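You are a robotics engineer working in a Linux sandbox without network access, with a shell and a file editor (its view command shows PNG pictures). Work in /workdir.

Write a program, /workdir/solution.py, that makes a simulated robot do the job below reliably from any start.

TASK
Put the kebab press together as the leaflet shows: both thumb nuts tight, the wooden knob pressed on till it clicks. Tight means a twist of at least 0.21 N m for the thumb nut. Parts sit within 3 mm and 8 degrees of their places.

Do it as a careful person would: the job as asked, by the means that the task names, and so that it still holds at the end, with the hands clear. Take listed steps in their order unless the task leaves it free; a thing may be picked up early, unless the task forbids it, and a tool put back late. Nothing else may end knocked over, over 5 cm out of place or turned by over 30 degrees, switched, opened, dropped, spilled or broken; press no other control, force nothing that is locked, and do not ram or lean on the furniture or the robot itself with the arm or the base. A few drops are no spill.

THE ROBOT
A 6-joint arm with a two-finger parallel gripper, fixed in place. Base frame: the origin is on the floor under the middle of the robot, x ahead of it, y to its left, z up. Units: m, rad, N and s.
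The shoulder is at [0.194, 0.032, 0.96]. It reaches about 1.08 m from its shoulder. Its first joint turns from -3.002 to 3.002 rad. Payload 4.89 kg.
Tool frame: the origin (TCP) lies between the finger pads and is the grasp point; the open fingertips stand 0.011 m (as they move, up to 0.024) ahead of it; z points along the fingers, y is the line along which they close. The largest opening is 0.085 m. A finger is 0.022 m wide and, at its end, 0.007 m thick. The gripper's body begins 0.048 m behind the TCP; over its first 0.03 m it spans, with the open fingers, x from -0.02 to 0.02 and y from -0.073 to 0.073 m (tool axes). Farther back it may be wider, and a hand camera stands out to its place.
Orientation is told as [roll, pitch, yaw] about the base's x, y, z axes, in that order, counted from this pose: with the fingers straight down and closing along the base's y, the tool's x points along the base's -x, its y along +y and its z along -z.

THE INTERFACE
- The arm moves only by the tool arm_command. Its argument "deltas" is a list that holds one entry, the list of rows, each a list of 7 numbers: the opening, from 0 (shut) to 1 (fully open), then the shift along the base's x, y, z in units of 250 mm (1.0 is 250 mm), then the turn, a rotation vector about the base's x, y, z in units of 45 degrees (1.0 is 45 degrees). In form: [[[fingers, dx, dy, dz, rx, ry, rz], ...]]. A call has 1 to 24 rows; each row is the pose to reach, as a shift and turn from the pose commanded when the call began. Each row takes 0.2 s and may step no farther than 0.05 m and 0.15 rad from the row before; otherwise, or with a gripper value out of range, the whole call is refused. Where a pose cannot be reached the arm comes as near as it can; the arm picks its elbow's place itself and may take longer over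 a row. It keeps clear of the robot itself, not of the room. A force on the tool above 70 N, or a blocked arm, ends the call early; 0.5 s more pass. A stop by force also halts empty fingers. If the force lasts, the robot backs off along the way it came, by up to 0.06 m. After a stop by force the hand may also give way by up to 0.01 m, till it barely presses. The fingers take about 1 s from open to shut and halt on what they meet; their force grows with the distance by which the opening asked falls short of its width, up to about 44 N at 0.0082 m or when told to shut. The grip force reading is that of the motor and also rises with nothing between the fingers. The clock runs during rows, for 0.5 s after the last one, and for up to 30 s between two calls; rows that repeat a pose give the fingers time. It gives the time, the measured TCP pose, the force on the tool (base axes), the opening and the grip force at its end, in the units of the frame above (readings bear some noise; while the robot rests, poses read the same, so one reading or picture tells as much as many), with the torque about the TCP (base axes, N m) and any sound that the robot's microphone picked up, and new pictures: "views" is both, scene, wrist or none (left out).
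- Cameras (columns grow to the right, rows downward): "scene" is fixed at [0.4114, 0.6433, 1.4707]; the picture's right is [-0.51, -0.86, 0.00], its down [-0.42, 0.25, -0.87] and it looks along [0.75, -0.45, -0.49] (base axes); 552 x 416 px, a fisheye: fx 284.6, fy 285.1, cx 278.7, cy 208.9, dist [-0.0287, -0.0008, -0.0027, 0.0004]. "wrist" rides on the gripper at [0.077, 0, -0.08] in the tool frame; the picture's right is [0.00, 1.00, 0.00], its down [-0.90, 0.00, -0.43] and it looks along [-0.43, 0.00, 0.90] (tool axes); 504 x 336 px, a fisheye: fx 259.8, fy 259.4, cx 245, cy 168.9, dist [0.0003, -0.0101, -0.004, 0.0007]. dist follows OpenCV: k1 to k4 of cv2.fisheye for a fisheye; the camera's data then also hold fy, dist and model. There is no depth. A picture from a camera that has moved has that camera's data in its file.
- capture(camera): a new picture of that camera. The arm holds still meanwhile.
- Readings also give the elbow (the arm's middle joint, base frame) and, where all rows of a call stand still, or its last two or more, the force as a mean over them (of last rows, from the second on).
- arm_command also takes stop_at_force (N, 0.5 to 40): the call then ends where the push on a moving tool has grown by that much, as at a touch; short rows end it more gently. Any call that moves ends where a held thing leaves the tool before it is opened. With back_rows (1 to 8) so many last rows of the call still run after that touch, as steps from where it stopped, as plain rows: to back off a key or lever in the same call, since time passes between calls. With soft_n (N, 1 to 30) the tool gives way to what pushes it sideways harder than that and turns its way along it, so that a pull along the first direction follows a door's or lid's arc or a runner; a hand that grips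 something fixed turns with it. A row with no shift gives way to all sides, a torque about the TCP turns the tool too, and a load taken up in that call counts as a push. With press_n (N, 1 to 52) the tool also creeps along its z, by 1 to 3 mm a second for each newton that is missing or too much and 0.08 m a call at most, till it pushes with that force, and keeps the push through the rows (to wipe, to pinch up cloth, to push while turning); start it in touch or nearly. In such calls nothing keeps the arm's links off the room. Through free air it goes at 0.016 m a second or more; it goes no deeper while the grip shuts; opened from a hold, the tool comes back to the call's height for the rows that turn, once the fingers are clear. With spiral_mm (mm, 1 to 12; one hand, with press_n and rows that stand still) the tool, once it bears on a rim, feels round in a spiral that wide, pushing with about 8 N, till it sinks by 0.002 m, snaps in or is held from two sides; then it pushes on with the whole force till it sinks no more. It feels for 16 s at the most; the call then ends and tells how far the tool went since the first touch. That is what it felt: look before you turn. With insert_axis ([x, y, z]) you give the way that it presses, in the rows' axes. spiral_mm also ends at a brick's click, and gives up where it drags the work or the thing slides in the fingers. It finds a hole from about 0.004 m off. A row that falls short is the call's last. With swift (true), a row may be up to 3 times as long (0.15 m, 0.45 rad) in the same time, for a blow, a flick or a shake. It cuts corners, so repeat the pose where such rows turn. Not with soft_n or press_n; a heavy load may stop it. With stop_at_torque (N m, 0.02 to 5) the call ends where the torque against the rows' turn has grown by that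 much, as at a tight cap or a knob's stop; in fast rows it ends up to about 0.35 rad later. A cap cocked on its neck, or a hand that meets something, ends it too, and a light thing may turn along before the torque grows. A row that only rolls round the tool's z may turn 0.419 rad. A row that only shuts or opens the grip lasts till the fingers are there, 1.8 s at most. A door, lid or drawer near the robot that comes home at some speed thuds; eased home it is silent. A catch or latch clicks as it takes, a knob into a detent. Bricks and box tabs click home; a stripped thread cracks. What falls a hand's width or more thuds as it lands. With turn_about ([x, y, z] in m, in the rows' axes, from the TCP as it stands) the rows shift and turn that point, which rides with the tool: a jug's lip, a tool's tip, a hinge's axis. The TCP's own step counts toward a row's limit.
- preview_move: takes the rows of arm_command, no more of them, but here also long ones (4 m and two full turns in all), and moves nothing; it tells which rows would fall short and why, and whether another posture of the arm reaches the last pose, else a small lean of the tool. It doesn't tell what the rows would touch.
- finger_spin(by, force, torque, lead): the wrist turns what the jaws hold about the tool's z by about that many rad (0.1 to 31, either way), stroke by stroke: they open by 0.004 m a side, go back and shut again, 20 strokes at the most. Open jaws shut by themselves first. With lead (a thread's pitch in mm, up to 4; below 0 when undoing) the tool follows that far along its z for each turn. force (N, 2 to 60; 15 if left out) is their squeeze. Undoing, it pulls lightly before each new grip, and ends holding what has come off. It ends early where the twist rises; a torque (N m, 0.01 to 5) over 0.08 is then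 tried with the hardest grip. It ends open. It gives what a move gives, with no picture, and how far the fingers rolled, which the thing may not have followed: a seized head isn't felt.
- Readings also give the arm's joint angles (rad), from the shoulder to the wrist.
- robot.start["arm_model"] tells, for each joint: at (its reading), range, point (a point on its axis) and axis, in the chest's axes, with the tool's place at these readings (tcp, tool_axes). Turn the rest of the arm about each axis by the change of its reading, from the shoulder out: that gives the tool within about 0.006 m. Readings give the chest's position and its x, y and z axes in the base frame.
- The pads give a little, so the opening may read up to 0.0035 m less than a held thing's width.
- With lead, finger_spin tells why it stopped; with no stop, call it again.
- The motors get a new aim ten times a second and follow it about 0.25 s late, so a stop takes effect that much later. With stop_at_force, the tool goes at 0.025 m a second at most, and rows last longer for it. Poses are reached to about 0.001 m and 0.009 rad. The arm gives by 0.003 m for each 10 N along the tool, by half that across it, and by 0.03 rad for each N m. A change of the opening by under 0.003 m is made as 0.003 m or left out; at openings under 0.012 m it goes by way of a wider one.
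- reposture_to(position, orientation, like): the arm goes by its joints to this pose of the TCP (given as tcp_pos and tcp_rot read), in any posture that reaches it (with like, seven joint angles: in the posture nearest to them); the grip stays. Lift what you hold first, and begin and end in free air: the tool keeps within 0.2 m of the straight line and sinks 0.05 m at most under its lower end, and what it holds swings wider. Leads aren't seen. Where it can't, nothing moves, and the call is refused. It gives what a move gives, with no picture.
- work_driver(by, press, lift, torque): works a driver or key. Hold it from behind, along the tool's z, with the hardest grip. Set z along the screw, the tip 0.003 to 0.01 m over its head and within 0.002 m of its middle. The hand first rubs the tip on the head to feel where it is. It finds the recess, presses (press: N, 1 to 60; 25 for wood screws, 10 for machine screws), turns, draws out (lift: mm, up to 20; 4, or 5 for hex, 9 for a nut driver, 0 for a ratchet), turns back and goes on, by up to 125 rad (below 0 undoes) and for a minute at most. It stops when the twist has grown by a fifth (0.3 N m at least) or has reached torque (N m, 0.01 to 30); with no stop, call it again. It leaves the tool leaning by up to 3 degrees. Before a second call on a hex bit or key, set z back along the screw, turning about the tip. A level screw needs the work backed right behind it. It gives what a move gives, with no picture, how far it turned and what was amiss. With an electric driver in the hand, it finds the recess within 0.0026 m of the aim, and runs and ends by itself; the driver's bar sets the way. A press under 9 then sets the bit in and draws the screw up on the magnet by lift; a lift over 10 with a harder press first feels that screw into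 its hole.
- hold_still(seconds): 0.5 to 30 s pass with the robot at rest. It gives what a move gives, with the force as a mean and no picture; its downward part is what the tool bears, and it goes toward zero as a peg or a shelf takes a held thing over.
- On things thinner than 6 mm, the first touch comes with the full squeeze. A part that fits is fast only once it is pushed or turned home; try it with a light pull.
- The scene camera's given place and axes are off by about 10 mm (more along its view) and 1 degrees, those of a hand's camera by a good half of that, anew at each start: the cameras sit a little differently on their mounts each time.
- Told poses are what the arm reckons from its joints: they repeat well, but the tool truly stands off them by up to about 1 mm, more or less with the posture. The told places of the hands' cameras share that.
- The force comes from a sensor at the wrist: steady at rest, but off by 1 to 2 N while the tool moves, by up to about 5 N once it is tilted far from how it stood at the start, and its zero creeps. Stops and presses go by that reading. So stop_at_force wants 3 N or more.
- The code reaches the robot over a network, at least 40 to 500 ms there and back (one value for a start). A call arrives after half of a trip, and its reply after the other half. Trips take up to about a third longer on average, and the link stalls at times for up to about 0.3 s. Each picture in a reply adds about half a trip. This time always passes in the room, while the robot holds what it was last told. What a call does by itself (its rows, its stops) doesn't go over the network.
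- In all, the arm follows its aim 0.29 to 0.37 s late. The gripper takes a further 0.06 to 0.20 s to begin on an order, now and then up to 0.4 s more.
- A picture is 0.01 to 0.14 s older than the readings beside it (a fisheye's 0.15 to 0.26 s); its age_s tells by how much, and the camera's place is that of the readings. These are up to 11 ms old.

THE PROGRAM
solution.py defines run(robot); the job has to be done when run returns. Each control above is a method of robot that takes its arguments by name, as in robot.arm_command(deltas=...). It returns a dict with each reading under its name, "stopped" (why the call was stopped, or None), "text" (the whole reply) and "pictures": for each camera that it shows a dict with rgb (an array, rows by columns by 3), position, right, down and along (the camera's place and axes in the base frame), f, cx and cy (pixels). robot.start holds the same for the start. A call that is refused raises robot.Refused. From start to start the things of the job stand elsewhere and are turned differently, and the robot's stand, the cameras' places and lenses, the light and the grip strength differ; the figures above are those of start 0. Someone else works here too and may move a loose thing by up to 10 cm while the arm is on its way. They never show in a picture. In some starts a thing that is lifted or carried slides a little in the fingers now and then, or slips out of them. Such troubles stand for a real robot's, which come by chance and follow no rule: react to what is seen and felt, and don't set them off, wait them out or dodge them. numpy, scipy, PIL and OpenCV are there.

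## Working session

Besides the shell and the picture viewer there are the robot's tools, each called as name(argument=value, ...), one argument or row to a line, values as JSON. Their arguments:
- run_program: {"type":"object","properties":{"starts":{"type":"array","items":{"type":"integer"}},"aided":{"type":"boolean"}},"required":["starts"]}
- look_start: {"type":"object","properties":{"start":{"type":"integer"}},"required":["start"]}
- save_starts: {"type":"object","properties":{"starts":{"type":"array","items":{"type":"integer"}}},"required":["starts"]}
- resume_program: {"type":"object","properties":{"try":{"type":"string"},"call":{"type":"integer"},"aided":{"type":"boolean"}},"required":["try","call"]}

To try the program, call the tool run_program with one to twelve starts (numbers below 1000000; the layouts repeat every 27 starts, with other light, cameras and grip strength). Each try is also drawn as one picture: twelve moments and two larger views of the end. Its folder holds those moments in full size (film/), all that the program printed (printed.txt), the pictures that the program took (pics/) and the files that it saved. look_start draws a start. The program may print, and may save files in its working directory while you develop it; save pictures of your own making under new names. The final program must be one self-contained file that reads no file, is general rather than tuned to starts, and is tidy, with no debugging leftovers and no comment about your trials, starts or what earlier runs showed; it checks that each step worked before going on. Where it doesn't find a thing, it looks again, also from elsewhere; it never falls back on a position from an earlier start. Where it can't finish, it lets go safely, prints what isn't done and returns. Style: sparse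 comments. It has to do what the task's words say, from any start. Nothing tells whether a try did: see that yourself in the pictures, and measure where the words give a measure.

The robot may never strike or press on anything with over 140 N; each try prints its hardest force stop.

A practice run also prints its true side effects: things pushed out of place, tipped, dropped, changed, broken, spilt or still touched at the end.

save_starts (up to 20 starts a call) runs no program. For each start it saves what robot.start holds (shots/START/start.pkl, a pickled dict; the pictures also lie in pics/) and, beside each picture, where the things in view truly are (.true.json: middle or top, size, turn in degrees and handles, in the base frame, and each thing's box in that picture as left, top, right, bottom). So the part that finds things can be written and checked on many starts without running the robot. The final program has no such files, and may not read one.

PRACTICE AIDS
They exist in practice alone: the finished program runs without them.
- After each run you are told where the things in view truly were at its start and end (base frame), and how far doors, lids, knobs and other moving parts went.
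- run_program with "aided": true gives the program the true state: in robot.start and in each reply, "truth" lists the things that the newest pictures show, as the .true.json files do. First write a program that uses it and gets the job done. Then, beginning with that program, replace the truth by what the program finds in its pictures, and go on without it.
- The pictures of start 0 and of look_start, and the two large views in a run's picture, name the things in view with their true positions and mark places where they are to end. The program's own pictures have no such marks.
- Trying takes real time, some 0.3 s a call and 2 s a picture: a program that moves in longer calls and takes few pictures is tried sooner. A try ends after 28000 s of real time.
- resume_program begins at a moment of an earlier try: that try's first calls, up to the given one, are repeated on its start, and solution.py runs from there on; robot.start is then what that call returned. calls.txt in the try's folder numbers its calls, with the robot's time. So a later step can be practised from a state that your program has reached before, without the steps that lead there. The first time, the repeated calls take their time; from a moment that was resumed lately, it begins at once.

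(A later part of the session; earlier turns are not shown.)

```bash
cd /workdir && ls && wc -l src/*.py && cat src/a_head.py src/b_kin.py
```

```text
dev
pics
runs
shots
solution.py
src
start0
tmp
   74 src/a_head.py
   83 src/b_kin.py
  173 src/c_shapes.py
  244 src/d_view.py
  161 src/e_find.py
  159 src/f_arm.py
   62 src/g_grip.py
  189 src/h_job.py
  447 src/i_job.py
   87 src/z_dbg.py
 1679 total
"""Assembles the kebab press: dish, spacers, yoke, nozzle, barrel, piston, crossbar, nuts, collar, knob.

Parts are found and measured by fitting their edges in the wrist camera's pictures. Every grasp and
path is checked against a model of the whole arm, and every step is checked before the next begins.
"""
from contextlib import contextmanager
from functools import cached_property
from itertools import product

import cv2
import numpy as np
from scipy import ndimage
from scipy.spatial.transform import Rotation

X, Y, Z = np.eye(3)
norm = np.linalg.norm


class Trouble(Exception):
    """A step did not go as planned."""


# ---------------------------------------------------------------- poses

def dot(a, b):
    return np.sum(a * b, -1)


def unit(v):
    return v / np.maximum(norm(v, axis=-1, keepdims=True), 1e-12)


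def pose(R=np.eye(3), p=np.zeros(3)):
    R, p = np.asarray(R), np.asarray(p)
    T = np.zeros(np.broadcast_shapes(R.shape[:-2], p.shape[:-1]) + (4, 4))
    T[..., :3, :3], T[..., :3, 3], T[..., 3, 3] = R, p, 1
    return T


def shift(p):
    return pose(p=p)


def turn(axis, angle=1.0):
    vector = np.asarray(angle)[..., None] * axis
    return pose(Rotation.from_rotvec(vector.reshape(-1, 3)).as_matrix().reshape(vector.shape + (3,)))


def undo(T):
    return np.linalg.inv(T)


def carry(T, points):
    """Points (rows) of a frame T, or of many frames, in the outer frame."""
    return points @ np.swapaxes(T[..., :3, :3], -1, -2) + T[..., None, :3, 3]


def rotation_between(A, B):
    return Rotation.from_matrix(B[:3, :3] @ A[:3, :3].T).as_rotvec()


def heading(v):
    return np.arctan2(v[1], v[0])


def line(A, B, step=0.01, swing=0.1):
    """Poses on the straight way from A (left out) to B."""
    d, w = B[:3, 3] - A[:3, 3], rotation_between(A, B)
    count = max(1, int(np.ceil(max(norm(d) / step, norm(w) / swing))))
    k = np.arange(1, count + 1) / count
    return pose(turn(w, k)[:, :3, :3] @ A[:3, :3], A[:3, 3] + k[:, None] * d)


DOWN = turn(Y, np.pi)


# ---------------------------------------------------------------- kinematics

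BASE = np.array([0.06, 0.0, 0.96])
UPPER, FORE, SIDE, WRIST, TOOL = 0.425, 0.392, 0.134, 0.1, 0.2418
Q_LOW = np.array([-1.84, -1.5, 0.14, -1.05, 0.4, -3.0])
Q_HIGH = np.array([2.9, 1.85, 2.75, 4.65, 2.75, 3.0])


def arm_frames(q):
    """Elbow, end of forearm, wrist point, sideways axis and tool pose for joint rows q."""
    q1, q2, q3, q4, q5, q6 = (q[..., i, None] for i in range(6))
    ahead = np.cos(q1) * X + np.sin(q1) * Y
    left = np.cross(Z, ahead)

    def lean(angle):
        return np.sin(angle) * ahead + np.cos(angle) * Z

    elbow = BASE + UPPER * lean(q2)
    fore = elbow + FORE * lean(q2 + q3)
    link = lean(np.pi / 2 + q2 + q3 - q4)
    wrist = fore + SIDE * left + WRIST * link
    z = np.sin(q5) * lean(np.pi + q2 + q3 - q4) + np.cos(q5) * left
    x = -np.cos(q6) * link - np.sin(q6) * np.cross(z, link)
    return elbow, fore, wrist, left, pose(np.stack([x, np.cross(z, x), z], -1), wrist + TOOL * z)


def forward(q):
    return arm_frames(q)[-1]


def inverse(T):
    """Joint rows for tool poses T, and which of them lie within reach and range."""
    x, z = T[..., :3, 0], T[..., :3, 2]
    w = T[..., :3, 3] - TOOL * z - BASE
    out = np.sqrt(np.maximum(w[..., 0] ** 2 + w[..., 1] ** 2 - SIDE ** 2, 1e-6))
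    q1 = np.arctan2(w[..., 1], w[..., 0]) - np.arctan2(SIDE, out)
    ahead = np.cos(q1)[..., None] * X + np.sin(q1)[..., None] * Y
    left = np.cross(Z, ahead)
    link = unit(np.cross(z, left))
    a, b = out - WRIST * dot(link, ahead), w[..., 2] - WRIST * link[..., 2]
    q3 = np.arccos(np.clip((a * a + b * b - UPPER ** 2 - FORE ** 2) / (2 * UPPER * FORE), -1, 1))
    q2 = np.arctan2(a, b) - np.arctan2(FORE * np.sin(q3), UPPER + FORE * np.cos(q3))
    q4 = q2 + q3 + np.arctan2(link[..., 2], dot(link, ahead))
    q5 = np.arccos(np.clip(dot(z, left), -1, 1))
    q6 = np.arctan2(-dot(x, np.cross(z, link)), -dot(x, link))
    q = np.stack([q1, q2, q3, q4, q5, q6], -1)
    return q, np.all((q > Q_LOW) & (q < Q_HIGH), -1)


def fingertip(width):
    """How far the fingertips stand ahead of the TCP at this opening."""
    return 0.024 - 0.057 * (1 - np.sqrt(1 - ((width / 2 - 0.0065) / 0.057) ** 2))


def hand_balls(width):
    """Spheres (x, y, z, radius) in the tool frame that cover the hand."""
    tip, half = fingertip(width), width / 2
    balls = []
    for s in (-1, 1):
        for x in (-0.0075, 0.0075):
            balls += [(x, s * (half + 0.0035), tip - d, 0.004) for d in (0.0035, 0.011, 0.02)]
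            balls += [(x, s * (half + 0.006), tip - 0.03, 0.006),
                      (x, s * (half + 0.017), tip - 0.05, 0.014),
                      (1.8 * x, s * (half + 0.004), tip - 0.05, 0.007),
                      (x, s * (0.6 * half + 0.031), -0.062, 0.014)]
        balls += [(0, s * (0.2 * half + 0.051), -0.083, 0.015), (0, s * 0.018, -0.068, 0.021),
                  (-0.043, s * 0.01, -0.09, 0.016), (-0.043, s * 0.01, -0.116, 0.016)]
    balls += [(0, 0, -0.068, 0.021), (0.083, 0, -0.096, 0.025), (0.055, 0, -0.116, 0.012)]
    balls += [(0, 0, z, 0.042) for z in (-0.112, -0.14, -0.17, -0.2, -0.225, -0.25, -0.275)]
    return np.array(balls)


def arm_balls(q, carried):
    """Centres and radii of the spheres on the hand (carried) and on the arm's links."""
    elbow, fore, wrist, left, T = arm_frames(q)
    knee = fore + SIDE * left
    links = [(elbow + k * (fore - elbow) + 0.007 * left, 0.067) for k in np.linspace(0, 1.02, 11)]
    links += [(fore + k * left, 0.044) for k in (0.065, 0.1)]
    links += [(knee + k * (wrist - knee), 0.044) for k in (-0.4, -0.1, 0.2, 0.5, 0.8)]
    centres = np.concatenate([carry(T, carried[:, :3]), np.stack([c for c, _ in links], -2)], -2)
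    return centres, np.r_[carried[:, 3], [r for _, r in links]]
```

```bash
cd /workdir && cat src/c_shapes.py src/d_view.py
```

```text
# ---------------------------------------------------------------- shapes

TABLE_TOP, BOARD_TOP, POST = 0.74, 0.752, 0.072
POSTS = np.array([-POST * X, POST * X])


def slab(z0, z1, r, top=None, bore=0, bore_top=None, box=(0, 0), x=0, holes=0):
    """An upright disc, cone or box with corner radius r, a bore, and holes for the posts (mm)."""
    half = np.maximum(np.array(box) / 2 - r, 0)
    return np.array([x, z0, z1, *half, r, top or r, bore, bore_top or bore, holes]) / 1000


def slab_distance(slabs, points):
    x0, z0, z1, hx, hy, r0, r1, b0, b1, holes = slabs.T
    x, y, z = points[:, 0, None] - x0, points[:, 1, None], points[:, 2, None]
    k = np.clip((z - z0) / (z1 - z0), 0, 1)
    u, v = abs(x) - hx, abs(y) - hy
    flat = np.hypot(np.maximum(u, 0), np.maximum(v, 0)) + np.minimum(np.maximum(u, v), 0) - r0 - k * (r1 - r0)
    if b1.any():
        flat = np.maximum(flat, np.where(b1 > 0, b0 + k * (b1 - b0) - np.hypot(x, y), -1))
    if holes.any():
        flat = np.maximum(flat, holes - np.hypot(abs(x) - POST, y))
    up = np.maximum(z0 - z, z - z1)
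    return (np.hypot(np.maximum(flat, 0), np.maximum(up, 0)) + np.minimum(np.maximum(flat, up), 0)).min(1)


def outline(x, z, hx, hy, r, step):
    """Points, tangents and outward normals round a rounded box; r below zero is a hole."""
    count = 4 * int(np.ceil(abs(r) * np.pi / 2 / step + (0 if hx else 2)))
    angles = (np.arange(count) + 0.5) * 2 * np.pi / count
    out = np.c_[np.cos(angles), np.sin(angles), 0 * angles]
    base = np.sign(out) * [hx, hy, 0]
    for normal, along, far, half in ((X, Y, hx, hy), (Y, X, hy, hx)):
        run = np.linspace(-half, half, int(2 * half / step))[:, None] * along
        base = np.vstack([base, run + far * normal, run - far * normal])
        out = np.vstack([out, 0 * run + normal, 0 * run - normal])
    return np.stack([base + abs(r) * out + [x, 0, z], np.cross(Z, out), np.sign(r) * out], 1)


def spot(z, bite, x=0, y=0, lean=0):
    """A point to grip, and how far the fingertips reach past it (mm)."""
    return shift(np.array([x, y, z]) / 1000) @ turn(X, lean) @ DOWN, bite / 1000


class Kind:
    """Shape and colour of a thing, the tilts at which it can lie, and where and how wide it is gripped."""

    def __init__(self, name, colour, slabs, rests=(0,), dome=(), flips=False, size=0, spots=()):
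        self.name, self.colour, self.flips, self.spots = name, colour, flips, spots
        self.rests, self.size = np.radians(rests), size / 1000
        self.sharp = np.array(slabs)
        self.slabs = np.array(slabs + [slab(a[0], b[0], a[1], b[1]) for a, b in zip(dome, dome[1:])])
        x0, z0, z1, hx, hy, r0, r1 = self.slabs.T[:7]
        widest = np.maximum(r0, r1)
        self.half = np.array([max(abs(x0) + hx + widest), max(hy + widest), max(z1) / 2])
        self.height, self.round = max(z1), not hx.any()
        self.step = max(self.half[0] / 20, 0.002)
        rims = []
        for x, z0, z1, hx, hy, r0, r1, b0, b1, holes in self.sharp:
            step = self.step if hx else min(self.step, 0.004)
            for z, r, bore in ((z0, r0, b0), (z1, r1, b1)):
                rims.append(outline(x, z, hx, hy, r, step))
                rims += [outline(at, z, 0, 0, -size, min(step, 0.003))
                         for at, size in ((x, bore), (-POST, holes), (POST, holes)) if size]
        self.rims = np.vstack(rims)
        self.dome = np.vstack([self.rims[:0]] + [outline(0, z / 1000, 0, 0, r / 1000, 0.003) for z, r in dome])
        grid = np.stack(np.meshgrid(*[np.linspace(-h, h, 2 * int(h / self.step / 3) + 3) for h in 0.9 * self.half]), -1)
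        grid = grid.reshape(-1, 3) + self.half * Z
        self.body = np.vstack([self.rims[::3, 0], self.dome[::5, 0], grid[slab_distance(self.slabs, grid) < 0.002]])
        self.core = (self.body - self.half * Z) * 0.8 + self.half * Z

    def edges(self, eye):
        """Points, tangents and outward normals of all that may show as an edge from the eye."""
        edges = [self.rims]
        for x, z0, z1, hx, _, r0, r1 in self.sharp[:, :7]:
            sight = eye - x * X
            facing = (r0 + (r1 - r0) / (z1 - z0) * (sight[2] - z0)) / max(norm(sight[:2]), 1e-6)
            if not hx and abs(facing) < 0.9:
                k = np.linspace(0, 1, int((z1 - z0) / min(self.step, 0.003)) + 2)[1:-1, None]
                for angle in heading(sight) + np.arccos(facing) * np.array([-1, 1]):
                    out = np.cos(angle) * X + np.sin(angle) * Y
                    along = (r1 - r0) * out + (z1 - z0) * Z
                    edges.append(np.stack([x * X + r0 * out + z0 * Z + k * along, 0 * k + unit(along), 0 * k + out], 1))
        if len(self.dome):
            rays, ahead = self.dome[:, 0] - eye, unit(self.half * Z - eye)
            flat = rays / dot(rays, ahead)[:, None] @ np.linalg.svd(ahead[None])[2][1:].T
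            hull = self.dome[cv2.convexHull(flat.astype(np.float32), returnPoints=False)[:, 0]]
            hull[:, 1] = unit(np.roll(hull[:, 0], 1, 0) - np.roll(hull[:, 0], -1, 0))
            hull[:, 2] = unit(hull[:, 0] - hull[:, 0].mean(0))
            edges.append(hull)
        return np.vstack(edges)


TABLE = Kind("table", "wood", [slab(0, 100, 1, box=(3000, 3000))])
LEAFLET = Kind("leaflet", "white", [slab(0, 305, 1, box=(460, 16))])
AIRSPACE = Kind("space above the board", None, [slab(0, 200, 1, box=(1100, 560))])
FENCE = Kind("ends of the workspace", None, [slab(0, 1000, 1, box=(400, 900), x=x) for x in (-900, 900)])
BOARD = Kind("board", "blue", [slab(0, 12, 1, box=(860, 340))])
STAND = Kind("stand", "red", [slab(0, 3, 12, box=(170, 90)), slab(3, 18, 12, box=(199, 123)), slab(18, 21, 39.4, bore=37.3)]
             + [slab(*size, x=x) for x in (-72, 72) for size in ((18, 163, 6.3), (163, 194, 3.6))])
HOLDER = Kind("holder", "white", [slab(0, 7, 1, box=(60, 60)), slab(7, 26, 21, bore=16.5)])
REST = Kind("rest", "white", [slab(0, 7, 1, box=(110, 170))] + [slab(7, 14, 1, box=(8, 170), x=x) for x in (-48, 48)])
POLE = Kind("post", "steel", [slab(18, 163, 6.3)], size=12.6, spots=[spot(z, 8) for z in (50, 75, 100)])
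DISH = Kind("dish", "steel", [slab(0, 2, 34.5, 35.4), slab(2, 23, 35.4, 45.5, 34.2, 44.3)],
            size=4.6, spots=[spot(15.5, 8, y=40 * side, lean=-0.51 * side) for side in (-1, 1)])
SPACER = Kind("spacer", "black", [slab(0, 58, 12.35, bore=7.3)], (0, 90), flips=True,
              size=24.5, spots=[spot(48, 8), spot(46, 3)])
YOKE = Kind("yoke", "white", [slab(0, 12, 1, bore=16.4, box=(179.5, 57.7), holes=7.1)], flips=True,
            size=58, spots=[spot(6, 6), spot(6, 3), spot(6, 6, x=26)])
NOZZLE = Kind("nozzle", "brass", [slab(0, 10, 11, 15.5), slab(10, 28, 15.5), slab(28, 40, 24.8, bore=10.5)], (0, 65, 180),
              size=49.6, spots=[spot(36, 5), spot(36, 2)])
BARREL = Kind("barrel", "steel", [slab(0, 75, 29, bore=25.5)], (0, 90), flips=True, size=58, spots=[spot(63, 10)])
PISTON = Kind("piston", "white", [slab(0, 13.5, 25), slab(13.5, 125, 7)], (0, 99),
              size=14, spots=[spot(113, 9), spot(100, 3)])
BAR = Kind("crossbar", "red", [slab(0, 14, 1, bore=7.7, box=(179.6, 33.8), holes=4.7)], flips=True,
           size=34, spots=[spot(7, 6), spot(7, 3), spot(7, 6, x=26)])
NUT = Kind("thumb nut", "brass", [slab(0, 4.5, 8.5, bore=3.8), slab(4.5, 16, 14.5, bore=3.8)], (0, 90, 180),
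           size=29.2, spots=[spot(10, 6), spot(10.5, 2)])
COLLAR = Kind("collar", "green", [slab(0, 16, 15.8, bore=7.8)], (0, 90, 30), flips=True,
              size=31.6, spots=[spot(9, 6), spot(11, 3)])
KNOB = Kind("knob", "brown", [slab(0, 14, 13.3, bore=7)], (0, 64, 180),
            dome=[(14, 13.3), (17, 18.5), (20, 23.5), (24, 23.8), (28, 23.8), (31, 23.5), (33.4, 21), (35, 14), (36, 5)],
            size=47.5, spots=[spot(26, 9), spot(22, 3)])
PARTS = (BAR, NOZZLE, COLLAR, NUT, NUT, KNOB, YOKE, SPACER, SPACER, PISTON, DISH, BARREL)
RISES = {YOKE: [REST.height], BAR: [REST.height], NOZZLE: [0.008]}
DECKS = {BOARD: 0.012, STAND: 0.018, REST: 0.007, HOLDER: 0.007, YOKE: 0.012, BAR: 0.014, DISH: 0.002}


class Thing:
    def __init__(self, kind, at):
        self.kind, self.pose, self.sure = kind, at, True

    @property
    def place(self):
        return self.pose[:3, 3]

    @property
    def middle(self):
        return self.pose[:3, 3] + self.pose[:3, 2] * self.kind.height / 2


def distance(things, points, limit):
    """Distance of each point from the nearest of the things, up to a limit."""
    flat = points.reshape(-1, 3)
    found = np.broadcast_to(limit, points.shape[:-1]).flatten()
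    for thing in things:
        middle, extent = thing.middle, abs(thing.pose[:3, :3]) @ thing.kind.half
        near = np.flatnonzero(abs(flat[:, 2] - middle[2]) - extent[2] < np.maximum(found, 0))
        near = near[(abs(flat[near] - middle) - extent).max(1) < np.maximum(found[near], 0)]
        if len(near):
            local = (flat[near] - thing.place) @ thing.pose[:3, :3]
            found[near] = np.minimum(found[near], slab_distance(thing.kind.slabs, local))
    return found.reshape(points.shape[:-1])


def terrain(things, places):
    """Height of the topmost level face at each place."""
    heights = np.full(places.shape[:-1], TABLE_TOP)
    for thing in things:
        if thing.kind in DECKS and abs(thing.pose[2, 2]) > 0.99:
            z = thing.middle[2] - thing.kind.height / 2 + DECKS[thing.kind]
            inside = distance([thing], places * [1, 1, 0] + (z - 0.001) * Z, 0.001) < 0
            heights[inside] = np.maximum(heights[inside], z)
    return heights


def resting(kind, place, tilt=0.0, yaw=0.0, slope=0.0):
    """Pose of a thing that lies with its middle over place and its lowest point at that height."""
    T = turn(Z, yaw) @ turn(Y, slope) @ turn(X, tilt)
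    T[:3, 3] = place - T[:3, 2] * kind.height / 2 * [1, 1, 0] - Z * carry(T, kind.body)[:, 2].min()
    return T


# ---------------------------------------------------------------- pictures

# Margins in log colour against the board: red over green, blue over green, brightness.
COLOURS = {
    "blue": lambda r, b, light: [(b - r + 0.18) / 2],
    "red": lambda r, b, light: [r + b - 0.15],
    "brass": lambda r, b, light: [-0.6 - b - np.maximum(r - 0.35, 0)],
    "green": lambda r, b, light: [-0.13 - r, -0.22 - b],
    "brown": lambda r, b, light: [r - 0.37, b + 0.8, -0.3 - b, 0.1 - r - b, (0.15 - light) / 2],
    "black": lambda r, b, light: [(-0.7 - light) / 3, b + 0.45, np.maximum(0.35 - r, (-1 - light) / 3), r + 0.15],
    "white": lambda r, b, light: [r - 0.04, 0.25 - r, b + 0.3, -0.07 - b, (light + 0.3) / 3],
    "steel": lambda r, b, light: [0.25 - r, r + 0.12, b + 0.3, np.maximum(-0.07 - b, (-0.35 - light) / 3)],
}


def sample(image, uv, how=cv2.INTER_LINEAR):
    uv = uv.astype(np.float32)
    return cv2.remap(image, uv[..., 0], uv[..., 1], how, borderMode=cv2.BORDER_REPLICATE)


def direction(normals, count):
    return np.rint(np.arctan2(normals[:, 1], normals[:, 0]) * count / np.pi).astype(int) % count


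def told_pose(picture):
    u, _, v = np.linalg.svd(np.c_[picture["right"], picture["down"], picture["along"]])
    return pose(u @ v, picture["position"])


class Mount:
    """The wrist camera's pose in the tool frame: as told, and as calibrated."""

    def __init__(self, told):
        self.told, self.true = told, told.copy()


class View:
    """A picture of the wrist camera, with the tool's pose and the finger opening."""

    def __init__(self, picture, width, mount):
        self.lens, self.width, self.mount = picture, width, mount
        self.tool = told_pose(picture) @ undo(mount.told)
        self.rgb = picture["rgb"].astype(np.float32)
        self.light = cv2.GaussianBlur((self.rgb / 255) ** 2.2, (0, 0), 0.7)
        rows, columns = self.rgb.shape[:2]
        self.mask = np.zeros((rows, columns), np.uint8)
        cv2.circle(self.mask, (int(picture["cx"]), int(picture["cy"])), int(0.54 * columns), 2, -1)
        self.mask[:3] = self.mask[-3:] = self.mask[:, :3] = self.mask[:, -3:] = 0
        tip, half = fingertip(width), width / 2
        pad = [(x, half + y, tip - z) for x in (-0.011, 0.012)
               for y, z in ((-0.001, 0), (0.008, 0), (0.013, 0.025), (0.013, 0.07), (-0.001, 0.07))]
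        link = [(0.015, half, tip - 0.045), (0.012, half + 0.027, tip - 0.041), (0.012, half / 2 + 0.055, -0.06),
                (0.03, 0.075, -0.08), (0.02, half - 0.008, -0.07)]
        for corners in (np.array(part) * [1, side, 1] for part in (pad, link) for side in (-1, 1)):
            hull = cv2.convexHull(self.pixels(carry(self.tool, corners)).astype(np.int32))
            self.mask = np.minimum(self.mask, cv2.fillConvexPoly(0 * self.mask + 2, hull, 1))

    @property
    def camera(self):
        return self.tool @ self.mount.true

    def pixels(self, points):
        lens, camera = self.lens, self.camera
        local = (points - camera[:3, 3]) @ camera[:3, :3]
        r = np.hypot(local[..., 0], local[..., 1]) + 1e-9
        t = np.minimum(np.arctan2(r, local[..., 2]), 1.5)
        scale = t * np.polyval([*lens["dist"][::-1], 1], t * t) / r
        return local[..., :2] * scale[..., None] * [lens["f"], lens["fy"]] + [lens["cx"], lens["cy"]]

    def slopes(self, points):
        """Pixels per metre along x, y and z."""
        return (self.pixels(points[:, None] + 1e-5 * np.eye(3)) - self.pixels(points)[:, None]) / 1e-5

    def shows(self, points):
        """Which points lie in the picture and are not behind the fingers."""
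        uv = np.clip(np.rint(self.pixels(points)), 0, np.array(self.mask.shape[::-1]) - 1).astype(int)
        state = self.mask[uv[..., 1], uv[..., 0]]
        local = (points - self.tool[:3, 3]) @ self.tool[:3, :3]
        between = (abs(local[..., 1]) < self.width / 2 - 0.001) | (local[..., 0] > 0.013) & (local[..., 2] < 0.03)
        return (state == 2) | (state == 1) & between

    def clear(self, points, things):
        """Which points are not hidden by these things."""
        rays = self.camera[:3, 3] - points
        depth = 0.3 if len(things) > 1 else 2 * max(thing.kind.half.max() for thing in things)
        along = np.r_[np.geomspace(0.0008, 0.016, 10), np.arange(0.02, depth, 0.004)]
        along = np.minimum(along, norm(rays, axis=1)[:, None])
        return distance(things, points[:, None] + along[..., None] * unit(rays)[:, None], 0.0001).min(1) > -0.0001

    def edges(self, thing, others=()):
        """Visible edge points of a thing, their pixels, and the edges' normals in the picture."""
        edges = thing.kind.edges(carry(undo(thing.pose), self.camera[None, :3, 3])[0]) @ thing.pose[:3, :3].T
        edges[:, 0] += thing.place
        edges = edges[self.shows(edges[:, 0])]
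        edges = edges[self.clear(edges[:, 0] + 0.0005 * edges[:, 2], {thing, *others})]
        uv = self.pixels(edges[:, 0])
        along = unit(self.pixels(edges[:, 0] + 1e-5 * edges[:, 1]) - uv)
        return edges[:, 0], uv, along[:, ::-1] * [-1, 1]

    def balance(self, board, fallback):
        """Takes the board's colour as the reference for all colours."""
        points = carry(board.pose, BOARD.body * [1, 1, 0] + BOARD.height * Z)
        points = points[self.shows(points)]
        self.reference = fallback
        if len(points) > 12:
            colours = np.log(sample(self.rgb, self.pixels(points)[None])[0] + 5)
            blueness = colours[:, 2] - colours[:, 0]
            self.reference = np.median(colours[blueness >= np.median(blueness)], 0)
        self.tints = {}

    def tinted(self, colour):
        """How well each pixel has this colour."""
        if colour not in self.tints:
            r, g, b = np.moveaxis(np.log(cv2.GaussianBlur(self.rgb, (0, 0), 0.8) + 5) - self.reference, -1, 0)
            margins = COLOURS[colour](r - g, b - g, (r + g + b) / 3)
            self.tints[colour] = np.clip(0.5 + np.min(margins, 0) / 0.08, 0, 1).astype(np.float32)
        return self.tints[colour]

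    def tint(self, colour, points):
        return sample(self.tinted(colour), self.pixels(points.reshape(len(points), -1, 3))).reshape(points.shape[:-1])

    @cached_property
    def ridges(self):
        """For each of eight directions, how clearly each pixel lies on an edge that faces that way."""
        smooth = cv2.GaussianBlur(self.rgb, (0, 0), 0.9)
        gx, gy = (cv2.Sobel(smooth, -1, *order, ksize=1) / 2 for order in ((1, 0), (0, 1)))
        xx, xy, yy = dot(gx, gx), dot(gx, gy), dot(gy, gy)
        maps = []
        for angle in np.arange(8) * np.pi / 8:
            c, s = float(np.cos(angle)), float(np.sin(angle))
            power = np.maximum(c * c * xx + 2 * c * s * xy + s * s * yy, 0)
            peak = power / (cv2.dilate(power, np.ones((3, 3))) + 1e-3)
            maps.append(cv2.GaussianBlur(peak * power / (4 * (xx + yy) - 3 * power + 16), (0, 0), 0.6))
        return np.array(maps, np.float16)

    def support(self, uv, normals):
        uv = np.clip(np.rint(uv), 0, np.array(self.mask.shape[::-1]) - 1).astype(int)
        return self.ridges[direction(normals, 8), uv[..., 1], uv[..., 0]].astype(np.float32)

    def gaps(self, uv, normals, reach, colour):
        """How far along each normal the picture's edge lies, and how much to trust it; afar, only the colour counts."""
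        image = self.light if reach < 6 else cv2.merge([self.tinted(colour)] * 3)
        offsets = np.arange(-reach - 1, reach + 1.1, 0.5)
        across = uv[:, None] + offsets[:, None] * normals[:, None]
        aside = normals[:, None, ::-1] * [-0.8, 0.8]
        light = sum(sample(image, across + side * aside, cv2.INTER_CUBIC) for side in (-1, 1)) / 2
        steep = norm(light[:, 2:] - light[:, :-2], axis=2)
        before, here, after, offsets = steep[:, :-2], steep[:, 1:-1], steep[:, 2:], offsets[2:-2]
        contrast = here / (np.maximum(light[:, 2:-2].max(2), 0) + 0.01) ** 0.6
        merit = (here > before) & (here >= after)
        merit = merit * contrast ** 2 / (contrast ** 2 + 0.06 ** 2) * np.exp(-(offsets / reach) ** 2)
        best = np.arange(len(uv)), merit.argmax(1)
        bend = np.minimum(before[best] - 2 * here[best] + after[best], -1e-9)
        return offsets[best[1]] + np.clip(0.25 * (before[best] - after[best]) / bend, -0.5, 0.5), merit[best]


# ---------------------------------------------------------------- fitting

def nudge(frame, delta):
    """The motion of a shift and turn (six numbers) along and about a frame's axes."""
    delta = np.asarray(delta)
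    return frame @ shift(delta[..., :3]) @ turn(delta[..., 3:]) @ undo(frame)


def levers(points, slopes, frame):
    return np.c_[slopes @ frame[:3, :3], np.cross(points - frame[:3, 3], slopes) @ frame[:3, :3]]


def fit(views, groups, others, spread, reaches=(3, 2, 1.5), frame=None, mount=None):
    """Moves each rigid group of things, and the mount if given, till the edges match the pictures."""
    homes = [[thing.pose for thing in group] for group in groups]
    frames = [shift(group[0].middle) if frame is None else frame for group in groups]
    prior = (np.r_[np.tile(spread, len(groups)), [0.006] * 3, [0.012] * 3] + 1e-6) ** -2.0
    delta, home_mount = np.zeros(len(prior)), views[0].mount.true
    for reach in reaches:
        rows = []
        for view, (i, group) in product(views, enumerate(groups)):
            for thing in group:
                points, uv, normals = view.edges(thing, others)
                if len(points):
                    slopes = dot(view.slopes(points), normals[:, None])
                    row = np.zeros((len(points), len(prior)))
                    row[:, 6 * i:6 * i + 6] = levers(points, slopes, frames[i])
                    row[:, -6:] = -levers(points, slopes, view.camera) if mount else 0
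                    rows.append((row, *view.gaps(uv, normals, reach, thing.kind.colour)))
        if not rows:
            return
        J, gaps, trust = (np.concatenate(column) for column in zip(*rows))
        step = 0 * delta
        for scale in (0.8, 0.5, 0.35, 0.35, 0.35):
            weighted = J.T * trust / (1 + ((gaps - J @ step) / (scale * reach)) ** 2)
            step = np.linalg.solve(weighted @ J + np.diag(prior), weighted @ gaps - prior * delta)
        delta += step
        for i, group in enumerate(groups):
            for thing, home in zip(group, homes[i]):
                thing.pose = nudge(frames[i], delta[6 * i:6 * i + 6]) @ home
        if mount:
            mount.true = home_mount @ nudge(np.eye(4), delta[-6:])


def search(views, group, others, motions, effort=60000):
    """The mean support of the group's edges after each of these small motions."""
    total, count = np.zeros(len(motions)), 0
    for view, thing in product(views, group):
        points, _, normals = view.edges(thing, others)
        skip = 1 + len(points) * len(motions) // effort
        total += skip * view.support(view.pixels(carry(motions, points[::skip])), normals[::skip]).sum(-1)
        count += len(points)
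    return total / max(count, 20)


def slide(views, group, others, reach, step, yaws=(0,), effort=60000):
    """Moves a group over the table to where its edges are best supported."""
    ticks = np.arange(-reach, reach + step / 2, step)
    motions = nudge(shift(group[0].middle), [(x, y, 0, 0, 0, yaw) for x, y, yaw in product(ticks, ticks, yaws)])
    scores = search(views, group, others, motions, effort)
    for thing in group:
        thing.pose = motions[scores.argmax()] @ thing.pose
    return scores.max()


def evidence(views, thing, others):
    """From 0 to 1, how well its colour, and its edges of every direction in every view, speak for a thing being there."""
    groups, tints, seen = [], [], 0
    others = [other for other in others if other is not thing]
    for view in views:
        _, uv, normals = view.edges(thing, others)
        support, bins = view.support(uv, normals), direction(normals, 4)
        groups += [(support[bins == i].mean(), np.sum(bins == i)) for i in np.unique(bins)]
        seen += len(uv) > 20
        points = carry(thing.pose, thing.kind.core)
        points = points[view.shows(points)]
        points = points[view.clear(points, others)] if others else points
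        if len(points):
            glare = sample(view.rgb, view.pixels(points)[None])[0, :, :2].min(1) > 248
            tints.append(np.maximum(view.tint(thing.kind.colour, points), 0.4 * glare))
    if not seen or not tints:
        return 0
    means, counts = np.array(groups).T
    edges = np.exp(np.average(np.log(means + 0.03), weights=np.minimum(counts, 12))) - 0.03
    coverage = counts.sum() / (counts.sum() + 15) * (2 + min(seen, 3)) / (2 + min(len(views), 3))
    return edges * coverage * min(1, 0.3 + 1.5 * np.concatenate(tints).mean())
```

```bash
cd /workdir && cat src/e_find.py src/f_arm.py
```

```text
# ---------------------------------------------------------------- finding things

def ranked(entries):
    return sorted(entries, key=lambda entry: -entry[0])


def blue_patch(views):
    """Pose and size of the bluest large patch at the board's height."""
    ticks = np.arange(-1.3, 1.3, 0.01)
    grid = np.stack([*np.meshgrid(ticks, ticks), np.full((len(ticks),) * 2, BOARD_TOP)], -1)
    blue, seen = np.zeros((2, *grid.shape[:2]))
    for view in views:
        r, g, b = np.moveaxis(np.log(sample(view.rgb, view.pixels(grid)) + 2), -1, 0)
        ok = view.shows(grid) & (unit(view.camera[:3, 3] - grid)[..., 2] > 0.35) & (g > 3.5) & (abs(2 * g - r - b) < 0.15)
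        blue += ok * (b - r + 1)
        seen += ok
    blue /= np.maximum(seen, 1)
    labels, _ = ndimage.label(ndimage.binary_opening(blue > max(ndimage.median_filter(blue, 9).max() - 0.17, 0.85)))
    sizes = np.bincount(labels.ravel(), minlength=2)[1:]
    if sizes.max() < 60:
        return None, 0
    centre, size, angle = cv2.minAreaRect(grid[labels == sizes.argmax() + 1][:, :2].astype(np.float32))
    at = shift([*centre, TABLE_TOP]) @ turn(Z, np.radians(angle + 90 * (size[1] > size[0])))
    return at @ turn(Z, np.pi * (at[:3, 1] @ (at[:3, 3] - BASE) < 0)), np.array([max(size), min(size)])


def leaflet_pose(views, board):
    """Where the leaflet leans behind the board: white above its foot, and not in front of it."""
    trials = np.array(list(product(np.arange(-0.16, 0.07, 0.02), np.arange(0.21, 0.31, 0.005), np.arange(-0.36, 0.37, 0.04))))
    feet = board.pose @ shift(trials * [1, 1, 0]) @ turn(Z, trials[:, 2])
    foot, lean = np.linspace(-0.205, 0.205, 30)[:, None] * X, turn(X, -0.47)
    on, before = carry(feet @ lean, np.vstack([foot + 0.008 * Z, foot + 0.02 * Z])), carry(feet, np.vstack([foot - 0.008 * Y, foot - 0.016 * Y]))
    scores = sum(view.shows(on) * view.shows(before) * (view.tint("white", on) - view.tint("white", before)) for view in views)
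    return feet[scores.sum(1).argmax()] @ lean


def supports(kind, place, ground, radius=0.012):
    """The heights on which a thing may lie at this place."""
    ring = place + radius * turn(Z, np.arange(8) * np.pi / 4)[:, :3, 0]
    return np.unique(np.round([*terrain(ground, np.vstack([ring, place])), *(BOARD_TOP + rise for rise in RISES.get(kind, ()))], 4))


def footprint(kind, tilt, yaw, cell):
    size = int(norm(kind.half) / cell) + 4
    points = carry(resting(kind, 0 * Z, tilt, yaw), kind.body)[:, :2] / cell + size
    inside = cv2.fillConvexPoly(np.zeros((2 * size + 1,) * 2, np.float32), cv2.convexHull(np.rint(points).astype(np.int32)), 1)
    around = cv2.dilate(inside, np.ones((7, 7))) - inside
    return inside / inside.sum() - 0.6 * around / around.sum()


def rim_match(kind, views, plane, weights, cell):
    """How clearly a circle as wide as the kind's top shows round each point of a plane."""
    total = 0
    for view, weight in zip(views, weights):
        flat = sample(cv2.GaussianBlur(view.rgb, (0, 0), 1), view.pixels(plane))
        slope = cv2.Sobel(flat, -1, 1, 0, ksize=1) + 1j * cv2.Sobel(flat, -1, 0, 1, ksize=1)
        total = total + weight * dot(slope, slope) / (dot(abs(slope), abs(slope)) + 600)
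    total /= sum(weights) + 0.1
    ticks = np.arange(-20, 21) * cell
    spot = ticks + 1j * ticks[:, None]
    ring = np.exp(-((abs(spot) - kind.half[0] + 0.001) / cell) ** 2)
    ring = ring / ring.sum() * np.exp(2j * np.angle(spot))
    return cv2.filter2D(total.real, -1, ring.real) + cv2.filter2D(total.imag, -1, ring.imag)


def guesses(kind, views, board, others):
    """Places, tilts and headings at which the kind's colour fills its footprint, best first."""
    cell, found = 0.003, []
    cells = np.meshgrid(np.arange(-0.6, 0.6, cell), np.arange(-0.22, 0.36, cell), BOARD.height)
    grid = np.concatenate(cells, -1) @ board.pose[:3, :3].T + board.place
    grid[..., 2] = terrain([board, *others], grid)
    for tilt in kind.rests:
        body = carry(resting(kind, 0 * Z, tilt), kind.body)
        wide = norm(body[:, :2], axis=1)
        by_rim = kind.colour == "steel" and not tilt
        plane = grid + Z * (kind.height if by_rim else body[wide > 0.8 * wide.max(), 2].mean())
        seen = [view.shows(plane) * np.maximum(unit(view.camera[:3, 3] - plane)[..., 2] - 0.4, 0) for view in views]
        heat = sum(weight * view.tint(kind.colour, plane) for weight, view in zip(seen, views)) / (sum(seen) + 0.1)
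        heat = (heat * (distance(others, plane + 0.001 * Z, 0.001) > 0)).astype(np.float32)
        if kind.round:
            yaws = np.arange(0, np.pi * (2 - (kind.flips and tilt > 1.5)), 0.26) if np.sin(tilt) > 0.1 else np.zeros(1)
        else:
            yaws = np.arange(0, np.pi, 0.06)
        match = np.array([cv2.filter2D(heat, -1, footprint(kind, tilt, yaw, cell)) for yaw in yaws])
        if by_rim:
            match = 1.5 * rim_match(kind, views, plane, seen, cell)[None]
        best = match.max(0)
        for i, j in np.argwhere((best == ndimage.maximum_filter(best, 11)) & (best > 0.1)):
            likely = yaws[match[:, i, j] >= (0.8 if kind.round else 0.97) * best[i, j]]
            found.append((best[i, j], grid[i, j], tilt, likely + heading(board.pose[:3, 0])))
    return ranked(found)


def settle(views, thing, others, board):
    """Fits a thing freely, then lays it flat if it is close to a way in which it can lie; gives its evidence."""
    kind = thing.kind
    fit(views, [[thing]], others, [0.004, 0.004, 0.003, 0.1, 0.1, 0.1], (3, 2, 2, 1.5))
    free, score = thing.pose, evidence(views, thing, others)
    body = carry(free, kind.body)
    tilt = kind.rests[abs(kind.rests - np.arccos(free[2, 2].clip(-1, 1))).argmin()]
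    height = min(supports(kind, thing.middle, [board, *others], 0.02), key=lambda z: abs(z - body[:, 2].min()))
    yaw = heading(free[:3, 2]) + np.pi / 2 if np.sin(tilt) > 0.1 else heading(free[:3, 0])
    thing.pose = resting(kind, np.r_[thing.middle[:2], height], tilt, yaw)
    fit(views, [[thing]], others, [0.004, 0.004, 0, 0, 0, 0.1])
    flat = evidence(views, thing, others)
    close = norm(thing.pose[:3, 2] - free[:3, 2]) < 0.07 and abs(body[:, 2].min() - height) < 0.004
    if flat > (0.75 if close else 0.9) * score:
        return flat
    thing.pose = free
    return score * 0.9


def collides(thing, others):
    inside = distance(others, carry(thing.pose, thing.kind.core), 0.001) < -0.001
    return inside.mean() > 0.15 or any(other.kind is thing.kind and norm(other.middle - thing.middle) < 0.011 for other in others)


def nearest(views, place, count):
    return sorted(views, key=lambda view: norm(view.camera[:3, 3] - place) + (not view.shows(place)))[:count]


def leaning(kind, views, place, yaws, board, others):
    """The likeliest poses of a thing that leans on something near this place."""
    if kind.round:
        attitudes = [(tilt, yaw, 0) for tilt in np.arange(0.25, 1.6 if kind.flips else 3.1, 0.25)
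                     for yaw in np.linspace(0, 2 * np.pi, int(24 * np.sin(tilt)) + 2, endpoint=False)]
    else:
        attitudes = product(np.arange(-1.2, 1.7, 0.4), yaws[0] + np.array([-0.12, 0, 0.12]), np.arange(-0.7, 0.71, 0.14))
    heights = supports(kind, place, [board, *others], kind.half.max())[:3]
    trials = [Thing(kind, resting(kind, np.r_[place[:2], z], *attitude)) for attitude, z in product(attitudes, heights)]
    scores = [slide(views, [trial], [], 0.021, 0.003, effort=15000) for trial in trials]
    trials = [trials[i] for i in np.argsort(scores)[::-1] if not collides(trials[i], others)][:12]
    random = np.random.default_rng(0)
    for trial, scale in product(trials, (1, 0.6, 0.3)):
        motions = nudge(shift(trial.middle), random.normal(size=(1000, 6)) * np.repeat([0.003, 0.08], 3) * scale)
        trial.pose = motions[search(views, [trial], others, motions).argmax()] @ trial.pose
    return sorted(trials, key=lambda trial: -evidence(views, trial, others))[:4]


def locate(kind, views, board, others, near=None):
    """Things of this kind that the pictures may show, each with its evidence, best first; near a place, also leaning ones."""
    found, best = [], 0
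    hints = [hint for hint in guesses(kind, views, board, others) if near is None or norm(hint[1][:2] - near[:2]) < 0.08]
    for match, place, tilt, yaws in hints[:30]:
        if best > 0.45 and match < 0.7 * hints[0][0]:
            break
        heights = supports(kind, place, [board, *others])
        trials = [Thing(kind, resting(kind, np.r_[place[:2], z], tilt, yaw)) for z, yaw in product(heights, yaws)]
        turns = (0,) if kind.round else (-0.02, 0, 0.02)
        scores = [slide(nearest(views, place, 4), [trial], [], 0.012, 0.002, turns) for trial in trials]
        trial = trials[np.argmax(scores)]
        if max(scores) > 0.6 * best and not collides(trial, others):
            found.append((settle(views, trial, others, board), trial))
            best = max(best, found[-1][0])
    if near is not None and hints and best < 0.42:
        _, place, _, yaws = hints[0]
        trials = leaning(kind, nearest(views, place, 3), place, yaws, board, others)
        found += [(settle(views, trial, others, board), trial) for trial in trials]
    return ranked(found)


# ---------------------------------------------------------------- moving

def joint_line(A, B):
    """Poses on the way from A (left out) to B along which the joints turn evenly."""
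    (a, b), _ = inverse(np.array([A, B]))
    count = int(abs(b - a) @ [140, 140, 90, 50, 50, 22]) + 1
    path = forward(np.linspace(a, b, count + 1)[1:])
    path[-1] = B
    return path


def raised(T, height):
    """The pose lifted to a height, and drawn in as far as the reach demands."""
    inward = unit((BASE - T[:3, 3]) * [1, 1, 0])
    poses = shift(np.arange(0, 0.3, 0.01)[:, None] * inward + max(height - T[2, 3], 0) * Z) @ T
    q, ok = inverse(poses)
    return poses[np.argmax(ok & (q[:, 2] > min(0.3, inverse(T)[0][2] - 0.01)))]


class Arm:
    """The robot's controls, and moves that keep clear of the known things."""

    def __init__(self, robot):
        self.robot = robot
        self.things, self.held, self.grip, self.clicked = [], None, None, False
        self.read(robot.start)
        self.opening = min(self.width, 0.085)
        self.mount = Mount(undo(self.tool) @ told_pose(robot.start["pictures"]["wrist"]))
        self.random = np.random.default_rng(0)

    def read(self, reply):
        self.tool = pose(Rotation.from_euler("xyz", reply["tcp_rot"]).as_matrix(), reply["tcp_pos"]) @ DOWN
        self.width, self.force, self.moment = reply["width"], np.array(reply["force"]), np.array(reply["moment"])
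        self.reply = reply
        self.clicked |= "snap" in reply.get("text", "").partition("heard")[2]
        if self.held:
            self.held.pose = self.tool @ self.grip
        return reply

    def call(self, control, **arguments):
        try:
            return self.read(getattr(self.robot, control)(**arguments))
        except self.robot.Refused as refusal:
            raise Trouble(f"a move was refused ({refusal})") from refusal

    def send(self, poses, **options):
        rows = [[self.opening / 0.085, *(T[:3, 3] - self.tool[:3, 3]) / 0.25, *rotation_between(self.tool, T) / (np.pi / 4)]
                for T in poses]
        return self.call("arm_command", deltas=[np.round(rows, 6).tolist()], **options)

    def snap(self):
        self.send([self.tool] * 2, views="wrist")
        return View(self.reply["pictures"]["wrist"], self.width, self.mount)

    def fingers(self, opening):
        self.opening = float(np.clip(opening, 0, 0.085))
        self.send([self.tool] * 4)

    def gaps(self, poses, width=None, load=None, skip=()):
        """Gaps between the things and each bit of the arm and its load (points in the tool frame); -1 out of reach."""
        q, ok = inverse(np.asarray(poses))
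        balls = hand_balls(max(self.width, self.opening) if width is None else width)
        if load is not None:
            balls = np.vstack([balls, np.c_[load, np.zeros(len(load))]])
        centres, radii = arm_balls(q[ok], balls)
        gaps = np.full((*ok.shape, len(radii)), -1.0)
        gaps[ok] = distance([thing for thing in self.things if thing not in skip], centres, radii + 0.05) - radii
        return gaps

    def clearance(self, poses):
        return self.gaps(poses, load=carry(self.grip, self.held.kind.body) if self.held else None).min(-1)

    def follow(self, legs):
        """Goes along dense paths, the slower the nearer they come to things."""
        rows, last = [], self.tool
        for path in legs:
            gaps = ndimage.minimum_filter1d(self.clearance(path), 9)
            for i, gap in enumerate(gaps):
                ahead = path[min(i + 1, len(path) - 1)]
                move, swing = norm(ahead[:3, 3] - last[:3, 3]), norm(rotation_between(last, ahead))
                if i == len(path) - 1 or move > np.clip(0.8 * gap, 0.012, 0.04) or swing > np.clip(4 * gap, 0.07, 0.135):
                    rows.append(last := path[i])
            rows.append(last)
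        for first in range(0, len(rows), 22):
            batch = rows[first:first + 22]
            if self.send(batch)["stopped"]:
                raise Trouble(f"the arm was {self.reply['stopped'].split(';')[0]}")
            if norm(self.tool[:3, 3] - batch[-1][:3, 3]) > 0.015 or norm(rotation_between(self.tool, batch[-1])) > 0.06:
                raise Trouble("the arm fell short")
        if norm(self.tool[:3, 3] - last[:3, 3]) > 0.003:
            self.send([last])

    def creep(self, goal, force=5, step=0.004, **options):
        """Goes straight toward the goal till it touches something; tells whether it got there."""
        rows = line(self.tool, goal, step, 0.02)
        for first in range(0, len(rows), 24):
            if self.send(rows[first:first + 24], stop_at_force=force, **options)["stopped"]:
                return False
        return True

    def back_off(self):
        """Draws the hand back along its fingers, as far as that is free."""
        path = line(self.tool, self.tool @ shift(-BACK * Z), 0.005)
        free = np.r_[self.clearance(path) > min(self.clearance([self.tool])[0], 0) - 0.004, False]
        if free[0]:
            self.follow([path[:free.argmin()]])

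    def route(self, goal):
        """Legs of a roomy way to the goal, else of the least narrow one; None if there is none."""
        start = self.tool
        ends = np.maximum(self.clearance([start, goal]), [-0.01, -1])
        best, least = None, 0.005

        def vias():
            for height in (0, 0.85, 0.9, 0.96, 1.02, 1.07, 1.12):
                yield raised(start, height), raised(goal, height)
            for _ in range(60):
                height = self.random.uniform(0.95, 1.12)
                yield [raised(shift(self.random.normal(0, 0.05, 3) * [1, 1, 0]) @ T, height) for T in (start, goal)]

        for up, over in vias() if ends[1] > -0.01 else ():
            legs = [line(start, up, 0.005, 0.04), joint_line(up, over), line(over, goal, 0.005, 0.04)]
            path = np.concatenate(legs)
            steps = np.einsum("nij,nij->n", path[1:, :3, :3], path[:-1, :3, :3])
            if steps.min() < 2.99 or norm(np.diff(path[:, :3, 3], axis=0), axis=1).max() > 0.02:
                continue
            off = [norm(path[:, :3, 3] - T[:3, 3], axis=1) for T in (start, goal)]
            gaps = np.where(off[0] < 0.006, 1, self.clearance(path))
            wanted = np.repeat([0.01, 0.025, 0.01], [len(leg) for leg in legs])
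            tight = gaps < np.minimum(np.minimum(ends[0] + 0.15 * off[0], ends[1] + 0.15 * off[1]) - 0.004, wanted)
            if (room := gaps[tight].min(initial=1)) > least:
                best, least = [leg for leg in legs[:2] if len(leg) > 1] + legs[2:], room
            if not tight.any():
                break
        return best

    def go(self, goal):
        legs = self.route(goal)
        if legs is None:
            raise Trouble("no free way")
        self.follow(legs)

    def look(self, target, offset, side):
        """A picture of the target from about this offset, with the camera on this side of the hand; None if there is no way."""
        scatter = self.random.normal(size=(1200, 3)) * np.linspace(0, 0.12, 1200)[:, None]
        along = -unit(offset + scatter)
        right = unit(np.cross(self.random.normal(size=(1200, 3)), along))
        cameras = pose(np.stack([right, np.cross(along, right), along], -1), target + offset + scatter)
        poses = cameras @ turn(X, -0.12) @ undo(self.mount.true)
        cost = norm(scatter, axis=1) - 0.06 * poses[:, :3, 0] @ side
        cost[self.gaps(poses, 0.085).min(-1) < 0.025] = np.inf
        for i in np.argsort(cost)[:min(6, np.isfinite(cost).sum())]:
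            if legs := self.route(poses[i]):
                self.follow(legs)
                if self.opening < 0.085:
                    self.fingers(0.085)
                return self.snap()
```

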